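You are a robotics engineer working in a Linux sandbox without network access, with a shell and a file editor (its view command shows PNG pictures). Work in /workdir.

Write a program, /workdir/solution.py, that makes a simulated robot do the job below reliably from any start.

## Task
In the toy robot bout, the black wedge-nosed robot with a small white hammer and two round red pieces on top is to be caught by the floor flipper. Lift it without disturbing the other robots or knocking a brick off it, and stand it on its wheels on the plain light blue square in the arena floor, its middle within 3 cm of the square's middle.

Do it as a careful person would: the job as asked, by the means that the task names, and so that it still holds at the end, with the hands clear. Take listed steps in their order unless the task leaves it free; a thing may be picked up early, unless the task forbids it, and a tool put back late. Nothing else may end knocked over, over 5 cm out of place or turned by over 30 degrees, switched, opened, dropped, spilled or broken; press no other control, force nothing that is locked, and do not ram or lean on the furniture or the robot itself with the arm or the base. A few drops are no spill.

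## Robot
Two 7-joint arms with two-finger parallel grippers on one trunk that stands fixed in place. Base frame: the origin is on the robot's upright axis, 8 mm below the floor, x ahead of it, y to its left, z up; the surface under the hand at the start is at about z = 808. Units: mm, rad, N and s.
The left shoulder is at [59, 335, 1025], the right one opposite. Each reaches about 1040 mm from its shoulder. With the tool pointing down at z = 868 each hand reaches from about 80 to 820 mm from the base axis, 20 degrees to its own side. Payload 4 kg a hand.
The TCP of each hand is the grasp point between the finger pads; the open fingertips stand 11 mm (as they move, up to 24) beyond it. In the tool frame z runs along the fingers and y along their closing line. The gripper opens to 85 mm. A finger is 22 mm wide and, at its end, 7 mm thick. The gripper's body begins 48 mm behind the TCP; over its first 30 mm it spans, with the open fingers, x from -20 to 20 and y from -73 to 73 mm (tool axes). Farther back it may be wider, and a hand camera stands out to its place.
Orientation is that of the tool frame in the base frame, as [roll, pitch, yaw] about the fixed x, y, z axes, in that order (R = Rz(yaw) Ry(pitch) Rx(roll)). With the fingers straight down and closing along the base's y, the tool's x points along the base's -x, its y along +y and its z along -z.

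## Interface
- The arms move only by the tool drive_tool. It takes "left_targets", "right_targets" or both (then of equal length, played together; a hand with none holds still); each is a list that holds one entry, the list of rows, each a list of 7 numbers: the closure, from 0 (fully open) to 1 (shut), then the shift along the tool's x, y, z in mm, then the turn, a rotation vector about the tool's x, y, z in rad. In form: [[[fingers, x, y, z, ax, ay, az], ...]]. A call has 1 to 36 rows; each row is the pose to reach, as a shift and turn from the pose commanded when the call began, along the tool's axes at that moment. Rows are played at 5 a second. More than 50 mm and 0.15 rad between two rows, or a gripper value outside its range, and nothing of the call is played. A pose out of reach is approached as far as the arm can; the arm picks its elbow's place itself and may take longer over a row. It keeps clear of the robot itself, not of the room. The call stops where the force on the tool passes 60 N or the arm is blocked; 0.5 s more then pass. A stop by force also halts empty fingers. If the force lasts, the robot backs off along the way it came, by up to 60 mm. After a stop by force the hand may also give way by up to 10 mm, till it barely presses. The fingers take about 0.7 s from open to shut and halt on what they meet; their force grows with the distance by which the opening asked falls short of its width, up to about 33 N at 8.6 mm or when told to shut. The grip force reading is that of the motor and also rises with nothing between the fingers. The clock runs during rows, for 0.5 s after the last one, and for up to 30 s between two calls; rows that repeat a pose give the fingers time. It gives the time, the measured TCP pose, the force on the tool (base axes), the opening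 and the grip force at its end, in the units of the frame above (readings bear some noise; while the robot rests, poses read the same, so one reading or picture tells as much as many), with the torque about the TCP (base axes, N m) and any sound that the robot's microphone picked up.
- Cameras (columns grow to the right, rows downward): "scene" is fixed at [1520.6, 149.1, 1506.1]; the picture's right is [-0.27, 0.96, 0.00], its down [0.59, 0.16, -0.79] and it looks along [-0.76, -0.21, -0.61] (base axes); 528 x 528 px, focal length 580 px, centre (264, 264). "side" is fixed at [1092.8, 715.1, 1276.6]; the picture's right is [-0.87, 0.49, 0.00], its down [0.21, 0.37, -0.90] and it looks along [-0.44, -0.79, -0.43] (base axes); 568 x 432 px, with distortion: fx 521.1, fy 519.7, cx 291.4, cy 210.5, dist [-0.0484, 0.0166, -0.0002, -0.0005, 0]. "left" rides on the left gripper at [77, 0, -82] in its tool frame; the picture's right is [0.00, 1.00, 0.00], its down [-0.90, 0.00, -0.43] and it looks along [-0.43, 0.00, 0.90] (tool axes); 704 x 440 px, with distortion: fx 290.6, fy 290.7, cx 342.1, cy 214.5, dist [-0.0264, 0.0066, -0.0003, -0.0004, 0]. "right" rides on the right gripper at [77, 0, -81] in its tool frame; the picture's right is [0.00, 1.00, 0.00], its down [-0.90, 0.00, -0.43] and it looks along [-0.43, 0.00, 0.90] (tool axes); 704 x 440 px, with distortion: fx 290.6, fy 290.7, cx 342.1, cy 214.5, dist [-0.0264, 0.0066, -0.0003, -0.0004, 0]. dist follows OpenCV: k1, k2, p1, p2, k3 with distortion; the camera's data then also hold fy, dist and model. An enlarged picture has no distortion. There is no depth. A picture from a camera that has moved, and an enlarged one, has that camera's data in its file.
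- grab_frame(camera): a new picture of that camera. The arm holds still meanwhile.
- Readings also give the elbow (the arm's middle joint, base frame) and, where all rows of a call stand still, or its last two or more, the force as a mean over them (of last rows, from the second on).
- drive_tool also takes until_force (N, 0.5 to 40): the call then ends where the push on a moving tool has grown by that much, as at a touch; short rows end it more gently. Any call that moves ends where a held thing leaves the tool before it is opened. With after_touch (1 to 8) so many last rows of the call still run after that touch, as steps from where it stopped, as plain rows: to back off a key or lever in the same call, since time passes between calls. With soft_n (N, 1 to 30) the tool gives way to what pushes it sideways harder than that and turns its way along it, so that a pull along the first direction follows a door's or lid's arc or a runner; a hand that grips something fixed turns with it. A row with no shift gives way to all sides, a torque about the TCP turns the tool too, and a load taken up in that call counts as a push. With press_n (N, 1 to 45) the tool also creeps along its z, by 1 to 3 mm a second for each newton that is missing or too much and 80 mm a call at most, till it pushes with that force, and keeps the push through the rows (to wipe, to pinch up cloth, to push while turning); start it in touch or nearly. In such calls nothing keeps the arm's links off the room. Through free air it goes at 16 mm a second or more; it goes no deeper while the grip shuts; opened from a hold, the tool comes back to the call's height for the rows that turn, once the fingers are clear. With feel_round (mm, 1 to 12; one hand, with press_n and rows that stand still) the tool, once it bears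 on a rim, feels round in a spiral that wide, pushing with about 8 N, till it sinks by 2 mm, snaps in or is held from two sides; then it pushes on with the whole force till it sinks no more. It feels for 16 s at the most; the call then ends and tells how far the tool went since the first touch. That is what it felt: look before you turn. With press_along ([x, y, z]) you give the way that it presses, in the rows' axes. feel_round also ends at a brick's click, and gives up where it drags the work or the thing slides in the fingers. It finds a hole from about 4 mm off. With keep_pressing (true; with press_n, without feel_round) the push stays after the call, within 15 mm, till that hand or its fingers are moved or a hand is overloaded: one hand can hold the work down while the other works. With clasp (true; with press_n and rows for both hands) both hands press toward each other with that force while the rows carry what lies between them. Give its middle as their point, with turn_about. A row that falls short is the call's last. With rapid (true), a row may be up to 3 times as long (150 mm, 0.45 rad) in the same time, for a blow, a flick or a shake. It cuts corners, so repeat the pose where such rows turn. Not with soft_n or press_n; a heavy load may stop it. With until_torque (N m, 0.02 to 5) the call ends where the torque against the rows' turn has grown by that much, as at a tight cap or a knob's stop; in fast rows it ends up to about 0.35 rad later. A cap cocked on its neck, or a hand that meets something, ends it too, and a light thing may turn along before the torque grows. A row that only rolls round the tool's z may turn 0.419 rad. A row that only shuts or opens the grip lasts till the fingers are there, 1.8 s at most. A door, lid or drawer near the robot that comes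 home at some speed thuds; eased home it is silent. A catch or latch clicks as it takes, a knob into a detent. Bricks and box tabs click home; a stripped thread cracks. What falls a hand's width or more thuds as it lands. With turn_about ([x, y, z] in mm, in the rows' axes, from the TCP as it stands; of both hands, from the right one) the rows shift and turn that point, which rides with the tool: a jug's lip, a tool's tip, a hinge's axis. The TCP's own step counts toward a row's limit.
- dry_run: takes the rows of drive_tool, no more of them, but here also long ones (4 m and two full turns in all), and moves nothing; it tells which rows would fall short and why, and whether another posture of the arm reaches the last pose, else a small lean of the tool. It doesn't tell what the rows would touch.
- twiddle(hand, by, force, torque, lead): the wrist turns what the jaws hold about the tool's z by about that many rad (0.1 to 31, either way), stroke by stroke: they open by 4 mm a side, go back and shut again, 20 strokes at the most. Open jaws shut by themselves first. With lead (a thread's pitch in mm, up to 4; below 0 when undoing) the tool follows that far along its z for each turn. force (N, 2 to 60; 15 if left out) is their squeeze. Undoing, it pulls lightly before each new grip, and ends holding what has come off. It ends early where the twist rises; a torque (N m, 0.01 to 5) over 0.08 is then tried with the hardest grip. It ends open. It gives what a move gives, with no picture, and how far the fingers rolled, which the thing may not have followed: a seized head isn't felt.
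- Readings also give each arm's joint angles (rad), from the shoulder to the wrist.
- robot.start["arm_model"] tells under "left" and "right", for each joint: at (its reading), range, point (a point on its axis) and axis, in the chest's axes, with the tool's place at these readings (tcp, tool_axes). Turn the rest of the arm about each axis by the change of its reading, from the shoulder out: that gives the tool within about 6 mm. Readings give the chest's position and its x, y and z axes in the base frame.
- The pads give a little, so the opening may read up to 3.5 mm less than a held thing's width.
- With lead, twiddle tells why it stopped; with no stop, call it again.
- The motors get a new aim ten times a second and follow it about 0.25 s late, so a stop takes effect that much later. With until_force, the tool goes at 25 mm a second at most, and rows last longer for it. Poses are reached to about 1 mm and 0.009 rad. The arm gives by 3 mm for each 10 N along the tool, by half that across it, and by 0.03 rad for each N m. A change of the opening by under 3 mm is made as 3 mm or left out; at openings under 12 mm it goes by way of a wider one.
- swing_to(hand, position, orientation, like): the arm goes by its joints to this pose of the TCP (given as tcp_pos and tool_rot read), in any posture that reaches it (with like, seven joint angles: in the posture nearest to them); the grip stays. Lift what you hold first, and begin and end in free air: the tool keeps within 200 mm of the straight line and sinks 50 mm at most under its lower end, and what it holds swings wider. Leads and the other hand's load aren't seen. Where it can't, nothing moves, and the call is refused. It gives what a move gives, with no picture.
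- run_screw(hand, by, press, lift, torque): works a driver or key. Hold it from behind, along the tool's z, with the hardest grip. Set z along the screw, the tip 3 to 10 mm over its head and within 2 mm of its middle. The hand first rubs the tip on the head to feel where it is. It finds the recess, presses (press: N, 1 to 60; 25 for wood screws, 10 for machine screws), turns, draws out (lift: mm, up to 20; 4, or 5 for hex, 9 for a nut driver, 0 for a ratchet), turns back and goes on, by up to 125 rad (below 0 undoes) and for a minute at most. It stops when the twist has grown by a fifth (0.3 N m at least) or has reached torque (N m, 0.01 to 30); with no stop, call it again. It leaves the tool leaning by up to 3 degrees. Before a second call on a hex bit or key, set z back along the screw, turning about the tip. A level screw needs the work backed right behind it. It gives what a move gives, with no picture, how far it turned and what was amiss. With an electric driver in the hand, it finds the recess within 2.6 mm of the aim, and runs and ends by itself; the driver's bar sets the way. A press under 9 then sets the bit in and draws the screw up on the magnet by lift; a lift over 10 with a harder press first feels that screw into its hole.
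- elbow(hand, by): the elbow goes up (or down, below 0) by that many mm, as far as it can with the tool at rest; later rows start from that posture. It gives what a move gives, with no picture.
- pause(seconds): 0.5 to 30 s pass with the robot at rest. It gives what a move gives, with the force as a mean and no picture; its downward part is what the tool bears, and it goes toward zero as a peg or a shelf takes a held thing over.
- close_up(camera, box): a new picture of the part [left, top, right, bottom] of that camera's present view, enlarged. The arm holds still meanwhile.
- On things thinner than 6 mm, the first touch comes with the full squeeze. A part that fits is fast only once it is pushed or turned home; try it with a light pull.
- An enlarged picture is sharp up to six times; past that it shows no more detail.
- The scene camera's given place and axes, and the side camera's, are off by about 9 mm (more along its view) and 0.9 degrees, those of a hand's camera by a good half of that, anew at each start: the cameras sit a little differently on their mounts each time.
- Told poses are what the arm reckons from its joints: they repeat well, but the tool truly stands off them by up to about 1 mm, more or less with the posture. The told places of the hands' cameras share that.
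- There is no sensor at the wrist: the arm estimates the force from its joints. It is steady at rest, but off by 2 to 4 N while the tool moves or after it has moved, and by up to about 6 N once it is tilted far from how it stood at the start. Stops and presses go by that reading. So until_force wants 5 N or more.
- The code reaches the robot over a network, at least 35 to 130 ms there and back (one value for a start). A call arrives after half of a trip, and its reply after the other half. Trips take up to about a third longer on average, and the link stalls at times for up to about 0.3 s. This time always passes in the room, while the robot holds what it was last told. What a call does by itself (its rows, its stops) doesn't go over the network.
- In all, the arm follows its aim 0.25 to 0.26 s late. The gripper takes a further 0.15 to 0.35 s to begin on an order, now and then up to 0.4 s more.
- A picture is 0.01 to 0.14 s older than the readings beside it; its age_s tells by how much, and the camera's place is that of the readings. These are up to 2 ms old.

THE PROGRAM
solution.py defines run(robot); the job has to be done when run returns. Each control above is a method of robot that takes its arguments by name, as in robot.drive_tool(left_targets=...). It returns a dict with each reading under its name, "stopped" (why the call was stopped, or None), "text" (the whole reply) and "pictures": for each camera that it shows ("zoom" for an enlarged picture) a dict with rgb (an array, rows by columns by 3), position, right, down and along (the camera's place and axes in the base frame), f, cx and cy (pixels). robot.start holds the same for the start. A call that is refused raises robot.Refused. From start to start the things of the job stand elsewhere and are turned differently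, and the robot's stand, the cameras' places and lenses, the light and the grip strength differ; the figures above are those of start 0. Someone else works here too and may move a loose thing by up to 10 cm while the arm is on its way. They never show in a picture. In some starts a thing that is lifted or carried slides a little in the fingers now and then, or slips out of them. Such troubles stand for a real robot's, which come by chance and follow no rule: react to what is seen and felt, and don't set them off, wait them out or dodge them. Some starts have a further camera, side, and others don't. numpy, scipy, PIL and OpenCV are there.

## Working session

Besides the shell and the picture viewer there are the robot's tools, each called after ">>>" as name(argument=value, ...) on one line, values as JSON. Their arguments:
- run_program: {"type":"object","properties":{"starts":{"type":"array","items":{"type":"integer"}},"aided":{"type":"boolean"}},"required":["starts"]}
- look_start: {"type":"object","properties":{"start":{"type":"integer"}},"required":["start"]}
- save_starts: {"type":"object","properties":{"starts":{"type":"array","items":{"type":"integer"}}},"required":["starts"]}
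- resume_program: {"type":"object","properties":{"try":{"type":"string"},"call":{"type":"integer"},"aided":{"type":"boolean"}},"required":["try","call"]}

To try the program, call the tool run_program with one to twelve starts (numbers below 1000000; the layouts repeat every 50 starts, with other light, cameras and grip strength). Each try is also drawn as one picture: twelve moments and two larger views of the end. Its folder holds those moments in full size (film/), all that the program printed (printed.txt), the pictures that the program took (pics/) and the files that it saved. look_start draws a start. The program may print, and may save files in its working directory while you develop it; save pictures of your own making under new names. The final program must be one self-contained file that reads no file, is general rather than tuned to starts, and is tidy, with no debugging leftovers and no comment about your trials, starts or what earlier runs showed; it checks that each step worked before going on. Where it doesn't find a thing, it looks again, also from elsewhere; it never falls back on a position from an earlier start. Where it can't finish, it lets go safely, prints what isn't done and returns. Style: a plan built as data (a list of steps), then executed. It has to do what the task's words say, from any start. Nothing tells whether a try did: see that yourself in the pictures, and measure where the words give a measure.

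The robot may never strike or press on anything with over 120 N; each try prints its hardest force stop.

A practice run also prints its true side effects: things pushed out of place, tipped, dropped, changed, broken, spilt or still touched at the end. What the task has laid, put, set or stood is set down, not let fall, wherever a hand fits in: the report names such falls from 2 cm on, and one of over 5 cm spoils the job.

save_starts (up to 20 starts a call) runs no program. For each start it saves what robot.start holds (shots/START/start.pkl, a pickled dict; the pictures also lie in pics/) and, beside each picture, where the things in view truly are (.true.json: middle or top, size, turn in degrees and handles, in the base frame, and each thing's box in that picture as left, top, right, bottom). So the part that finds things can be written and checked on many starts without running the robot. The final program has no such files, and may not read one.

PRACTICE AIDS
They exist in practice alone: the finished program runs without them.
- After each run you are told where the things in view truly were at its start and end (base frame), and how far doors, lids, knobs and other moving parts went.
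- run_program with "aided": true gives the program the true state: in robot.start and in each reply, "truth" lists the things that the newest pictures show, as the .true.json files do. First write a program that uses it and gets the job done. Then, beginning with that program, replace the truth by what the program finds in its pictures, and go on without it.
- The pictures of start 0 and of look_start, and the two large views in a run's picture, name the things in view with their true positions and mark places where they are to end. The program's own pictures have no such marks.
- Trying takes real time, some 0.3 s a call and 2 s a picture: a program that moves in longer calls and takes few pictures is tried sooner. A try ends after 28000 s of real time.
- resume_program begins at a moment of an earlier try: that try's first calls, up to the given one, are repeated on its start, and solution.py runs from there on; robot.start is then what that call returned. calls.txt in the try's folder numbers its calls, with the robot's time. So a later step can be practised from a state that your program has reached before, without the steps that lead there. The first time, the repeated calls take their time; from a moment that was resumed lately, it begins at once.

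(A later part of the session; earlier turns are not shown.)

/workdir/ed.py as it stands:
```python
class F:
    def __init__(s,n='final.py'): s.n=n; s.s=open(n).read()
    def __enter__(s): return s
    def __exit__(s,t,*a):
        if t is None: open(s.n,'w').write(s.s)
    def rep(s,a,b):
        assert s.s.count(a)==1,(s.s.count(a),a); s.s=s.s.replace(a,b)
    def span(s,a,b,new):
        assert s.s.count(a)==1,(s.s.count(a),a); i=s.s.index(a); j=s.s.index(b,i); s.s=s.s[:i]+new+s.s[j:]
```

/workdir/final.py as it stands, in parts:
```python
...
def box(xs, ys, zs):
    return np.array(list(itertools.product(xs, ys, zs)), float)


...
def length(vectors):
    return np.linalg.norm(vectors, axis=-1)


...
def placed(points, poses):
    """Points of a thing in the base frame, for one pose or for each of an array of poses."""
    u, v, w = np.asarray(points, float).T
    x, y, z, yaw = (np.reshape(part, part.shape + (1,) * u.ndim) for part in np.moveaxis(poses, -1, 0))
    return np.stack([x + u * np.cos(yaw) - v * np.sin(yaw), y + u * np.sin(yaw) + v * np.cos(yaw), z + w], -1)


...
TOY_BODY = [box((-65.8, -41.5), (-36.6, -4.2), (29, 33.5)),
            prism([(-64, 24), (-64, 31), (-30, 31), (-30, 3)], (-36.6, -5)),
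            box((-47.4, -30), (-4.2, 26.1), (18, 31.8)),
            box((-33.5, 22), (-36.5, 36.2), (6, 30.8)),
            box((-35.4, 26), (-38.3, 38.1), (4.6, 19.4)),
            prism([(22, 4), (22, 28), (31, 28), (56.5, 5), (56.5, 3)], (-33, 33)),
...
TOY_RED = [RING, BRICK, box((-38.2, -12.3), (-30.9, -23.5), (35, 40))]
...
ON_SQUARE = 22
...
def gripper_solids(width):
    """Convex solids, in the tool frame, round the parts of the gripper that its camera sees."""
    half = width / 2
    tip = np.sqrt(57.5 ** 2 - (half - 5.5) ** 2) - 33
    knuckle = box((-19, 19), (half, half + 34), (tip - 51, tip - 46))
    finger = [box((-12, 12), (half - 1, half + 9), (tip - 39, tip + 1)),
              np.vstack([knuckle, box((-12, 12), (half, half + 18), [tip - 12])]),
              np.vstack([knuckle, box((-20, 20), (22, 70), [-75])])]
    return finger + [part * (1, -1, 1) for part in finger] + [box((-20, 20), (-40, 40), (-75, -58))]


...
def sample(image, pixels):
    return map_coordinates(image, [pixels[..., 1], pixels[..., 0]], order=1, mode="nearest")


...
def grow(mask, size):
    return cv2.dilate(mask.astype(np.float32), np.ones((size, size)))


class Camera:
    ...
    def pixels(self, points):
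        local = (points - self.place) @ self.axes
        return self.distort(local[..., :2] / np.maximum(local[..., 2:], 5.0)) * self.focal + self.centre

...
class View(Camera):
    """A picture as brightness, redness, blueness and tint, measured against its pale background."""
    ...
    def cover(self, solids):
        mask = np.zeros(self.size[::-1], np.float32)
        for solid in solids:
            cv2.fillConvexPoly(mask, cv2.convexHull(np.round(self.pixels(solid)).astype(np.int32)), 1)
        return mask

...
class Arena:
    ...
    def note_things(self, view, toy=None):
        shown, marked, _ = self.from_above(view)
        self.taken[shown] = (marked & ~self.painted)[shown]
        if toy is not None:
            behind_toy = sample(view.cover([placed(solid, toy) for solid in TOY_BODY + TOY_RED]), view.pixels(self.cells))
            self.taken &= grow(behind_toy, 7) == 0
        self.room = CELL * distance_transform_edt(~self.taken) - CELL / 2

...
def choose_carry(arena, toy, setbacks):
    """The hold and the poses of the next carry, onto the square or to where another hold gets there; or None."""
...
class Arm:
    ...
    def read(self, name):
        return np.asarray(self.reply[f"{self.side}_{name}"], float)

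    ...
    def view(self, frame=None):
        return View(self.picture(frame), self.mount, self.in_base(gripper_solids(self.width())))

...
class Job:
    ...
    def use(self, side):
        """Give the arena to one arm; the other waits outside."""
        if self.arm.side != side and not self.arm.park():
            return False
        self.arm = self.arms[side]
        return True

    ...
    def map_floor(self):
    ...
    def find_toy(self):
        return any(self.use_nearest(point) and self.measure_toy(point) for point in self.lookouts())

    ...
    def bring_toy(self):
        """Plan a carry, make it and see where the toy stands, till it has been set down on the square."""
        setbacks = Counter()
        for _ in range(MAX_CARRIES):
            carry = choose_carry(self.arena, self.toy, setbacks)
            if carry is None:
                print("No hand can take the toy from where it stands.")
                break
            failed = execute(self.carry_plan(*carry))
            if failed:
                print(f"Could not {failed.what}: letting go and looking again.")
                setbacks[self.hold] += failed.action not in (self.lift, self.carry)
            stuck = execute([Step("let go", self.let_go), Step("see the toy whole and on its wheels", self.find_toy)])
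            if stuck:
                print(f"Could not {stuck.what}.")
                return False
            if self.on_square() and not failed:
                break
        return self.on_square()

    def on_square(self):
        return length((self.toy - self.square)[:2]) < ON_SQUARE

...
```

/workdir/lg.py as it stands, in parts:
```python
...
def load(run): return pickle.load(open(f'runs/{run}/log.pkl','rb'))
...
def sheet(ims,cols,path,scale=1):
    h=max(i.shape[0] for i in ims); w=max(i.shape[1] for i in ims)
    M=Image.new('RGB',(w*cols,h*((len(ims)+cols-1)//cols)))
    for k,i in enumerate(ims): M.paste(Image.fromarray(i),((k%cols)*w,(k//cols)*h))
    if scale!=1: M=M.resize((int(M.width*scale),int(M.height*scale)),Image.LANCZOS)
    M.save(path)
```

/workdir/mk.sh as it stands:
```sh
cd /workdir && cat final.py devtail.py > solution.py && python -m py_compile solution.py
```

View /workdir/pics/a.png

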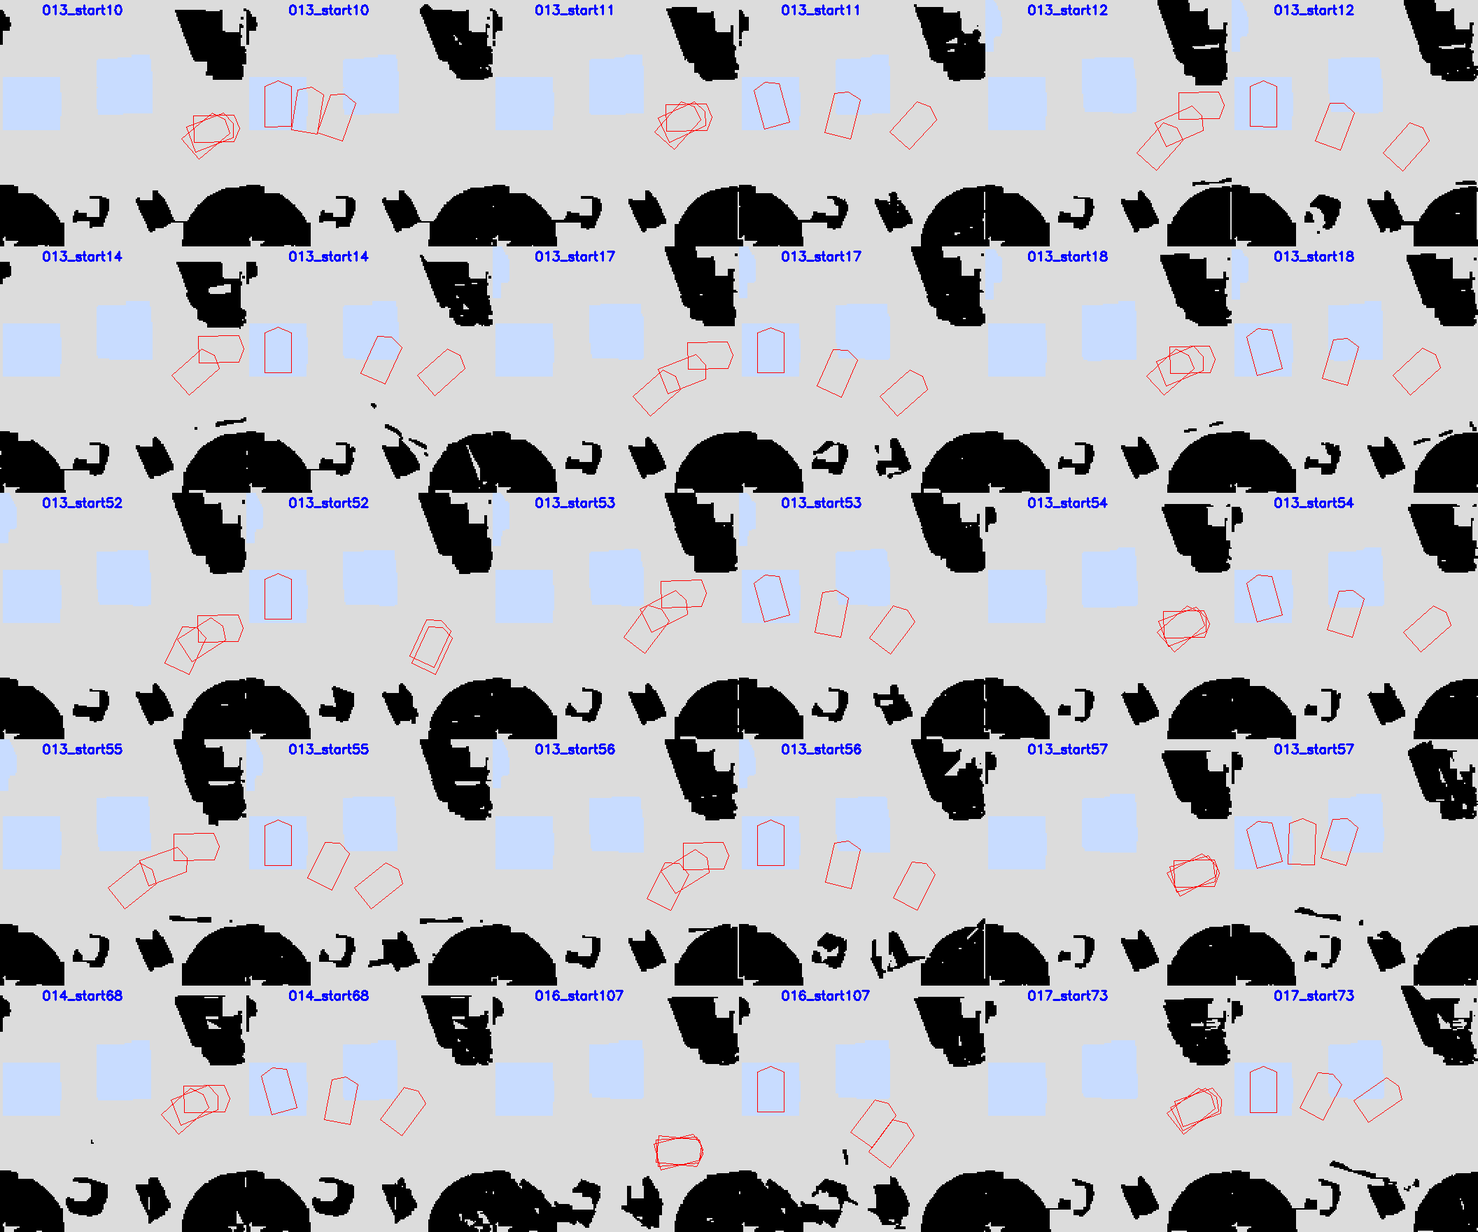

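```bash
cd /workdir && cat > t_streak.py <<'E'
import sys; from lg import *; from final import *
ims=[]
for run in sys.argv[1:]:
    R=pickle.load(open(f'runs/{run}/rec.pkl','rb')); st=None; idx=[]
    for l in open(f'runs/{run}/log.txt'):
        if l.startswith('STEP'): st=l; k=0
        if l.startswith('    view'):
            k+=1
            if ('map the' in st and k==3) or ('find the wedge' in st and k==1) or ('look at' in st and k==1): idx.append(int(l.split()[1]))
    for i in idx[:2]+idx[-1:]:
        v=View(*R[i][1:]); a=R[i][1]['rgb'].copy()
        m=((v.light<0.3)|(v.tint>0.2))&(v.hidden<0.5)
        cv2.drawContours(a,cv2.findContours(m.astype(np.uint8),cv2.RETR_LIST,1)[0],-1,(255,0,255),1)
        cv2.drawContours(a,cv2.findContours(v.hidden.astype(np.uint8),cv2.RETR_LIST,1)[0],-1,(0,255,0),1)
        ims.append(a)
sheet(ims,3,'pics/a.png',0.75)
E
python t_streak.py 016_start107 013_start14 017_start73
```

```text
(no output)
```

View /workdir/pics/a.png

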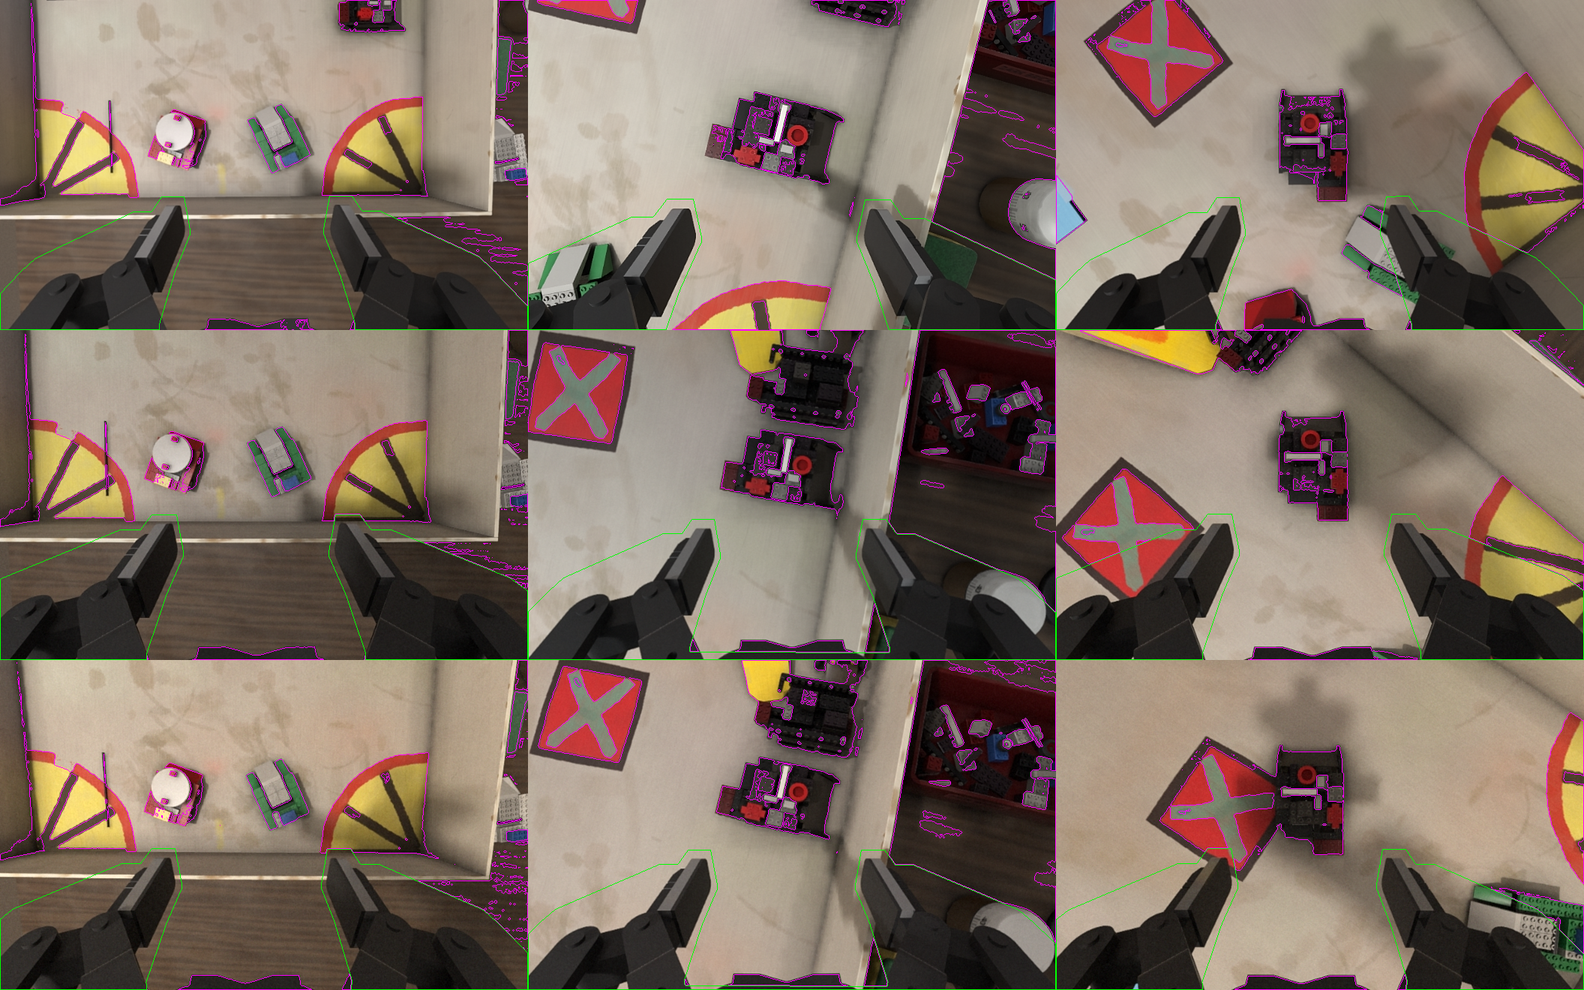

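```bash
cd /workdir && python - <<'E'
from ed import *
with F() as f:
    f.rep("[box((-20, 20), (-40, 40), (-75, -58))]", "[box((-20, 20), (-40, 40), (-75, -42))]")
    f.rep('''            behind_toy = sample(view.cover([placed(solid, toy) for solid in TOY_BODY + TOY_RED]), view.pixels(self.cells))
            self.taken &= grow(behind_toy, 7) == 0
''','''            silhouette = view.cover([placed(solid, toy) for solid in TOY_BODY + TOY_RED])
            self.taken &= grow(sample(silhouette, view.pixels(self.cells)), 7) == 0
''')
    f.rep('''            carry = choose_carry(self.arena, self.toy, setbacks)
            if carry is None:
''','''            carry = choose_carry(self.arena, self.toy, setbacks)
            if carry is None and self.use("left") and self.map_floor() and self.find_toy():
                carry = choose_carry(self.arena, self.toy, setbacks)
            if carry is None:
''')
    f.rep("        return length((self.toy - self.square)[:2]) < ON_SQUARE", "        return self.toy is not None and length((self.toy - self.square)[:2]) < ON_SQUARE")
E
awk 'length>120{print FILENAME": "FNR": "length}' final.py; python -m pyflakes final.py 2>&1 | head; python - <<'E'
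import re,ast
s=open('/workdir/final.py').read()
names=set(n.name for n in ast.walk(ast.parse(s)) if isinstance(n,(ast.FunctionDef,ast.ClassDef)))|set(re.findall(r'^([A-Z_]+) =',s,re.M))
print([n for n in names if len(re.findall(r'\b'+n+r'\b',s))<2])
E
cat > t_palm.py <<'E'
import glob; from lg import *; from final import *
for d in sorted(glob.glob('runs/01[2-7]*')):
    R=pickle.load(open(d+'/rec.pkl','rb')); out={}
    for r in R:
        if r[0]=='view' and len(r[3]) and np.any(r[2]) and 'dist' in r[1] and r[1]['rgb'].shape[0]==440:
            key=round(float(r[2][0]),3)
            if key in out: continue
            old=r[3][-1]; new=old.copy(); new[1::2]+= (old[1::2]-old[::2])*16/17
            v=View(r[1],r[2],list(r[3][:-1])+[new]); c=int(v.pixels(old.mean(0))[0])
            dark=np.nonzero(v.light[:,c-45]>0.3)[0].max(); h=np.nonzero(v.hidden[:,c-45]<0.5)[0].max()
            out[key]=(int(dark),int(h))
    print(d[5:],list(out.values()),end='; ')
E
python t_palm.py
```

```text
python3.13: No module named pyflakes
['run']
012_start0 [(386, 330), (438, 370)]; 012_start13 [(405, 342), (439, 379)]; 012_start15 [(418, 358), (416, 354)]; 012_start19 [(437, 378), (388, 331)]; 012_start23 [(439, 378), (430, 369)]; 012_start25 [(433, 372), (439, 399)]; 012_start27 [(438, 367), (392, 338)]; 012_start8 [(422, 362), (435, 368)]; 012_start9 [(425, 366), (439, 385)]; 013_start10 [(439, 405), (428, 364)]; 013_start11 [(439, 378), (439, 398)]; 013_start12 [(439, 409), (425, 363)]; 013_start14 [(422, 356), (413, 352)]; 013_start17 [(386, 328), (439, 369)]; 013_start18 [(399, 345), (392, 337)]; 013_start52 [(411, 354), (439, 380)]; 013_start53 [(406, 341), (439, 391)]; 013_start54 [(439, 385), (439, 433)]; 013_start55 [(439, 376), (418, 357)]; 013_start56 [(411, 356), (403, 343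)]; 013_start57 [(418, 358), (401, 345)]; 014_start68 [(439, 391), (434, 370)]; 015_start18 [(399, 345), (392, 337)]; 016_start107 [(425, 366), (439, 411)]; 017_start53 [(406, 341), (439, 391)]; 017_start73 [(420, 357), (418, 354)]; 
```

```bash
cd /workdir && sed -i 's/(-75, -42))\]/(-75, -52))]/' final.py && sed -i 's#16/17#6/17#' t_palm.py && python t_palm.py; sh mk.sh
```

```text
012_start0 [(386, 367), (438, 421)]; 012_start13 [(405, 387), (439, 439)]; 012_start15 [(418, 402), (416, 398)]; 012_start19 [(437, 425), (388, 368)]; 012_start23 [(439, 439), (430, 415)]; 012_start25 [(433, 419), (439, 439)]; 012_start27 [(438, 422), (392, 376)]; 012_start8 [(422, 409), (435, 421)]; 012_start9 [(425, 410), (439, 439)]; 013_start10 [(439, 439), (428, 411)]; 013_start11 [(439, 427), (439, 439)]; 013_start12 [(439, 439), (425, 410)]; 013_start14 [(422, 407), (413, 395)]; 013_start17 [(386, 364), (439, 422)]; 013_start18 [(399, 383), (392, 374)]; 013_start52 [(411, 394), (439, 433)]; 013_start53 [(406, 386), (439, 439)]; 013_start54 [(439, 439), (439, 439)]; 013_start55 [(439, 428), (418, 401)]; 013_start56 [(411, 395), (403, 384)]; 013_start57 [(418, 403), (401, 384)]; 014_start68 [(439, 439), (434, 417)]; 015_start18 [(399, 384), (392, 374)]; 016_start107 [(425, 410), (439, 439)]; 017_start53 [(406, 386), (439, 439)]; 017_start73 [(420, 403), (418, 399)]; 
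```

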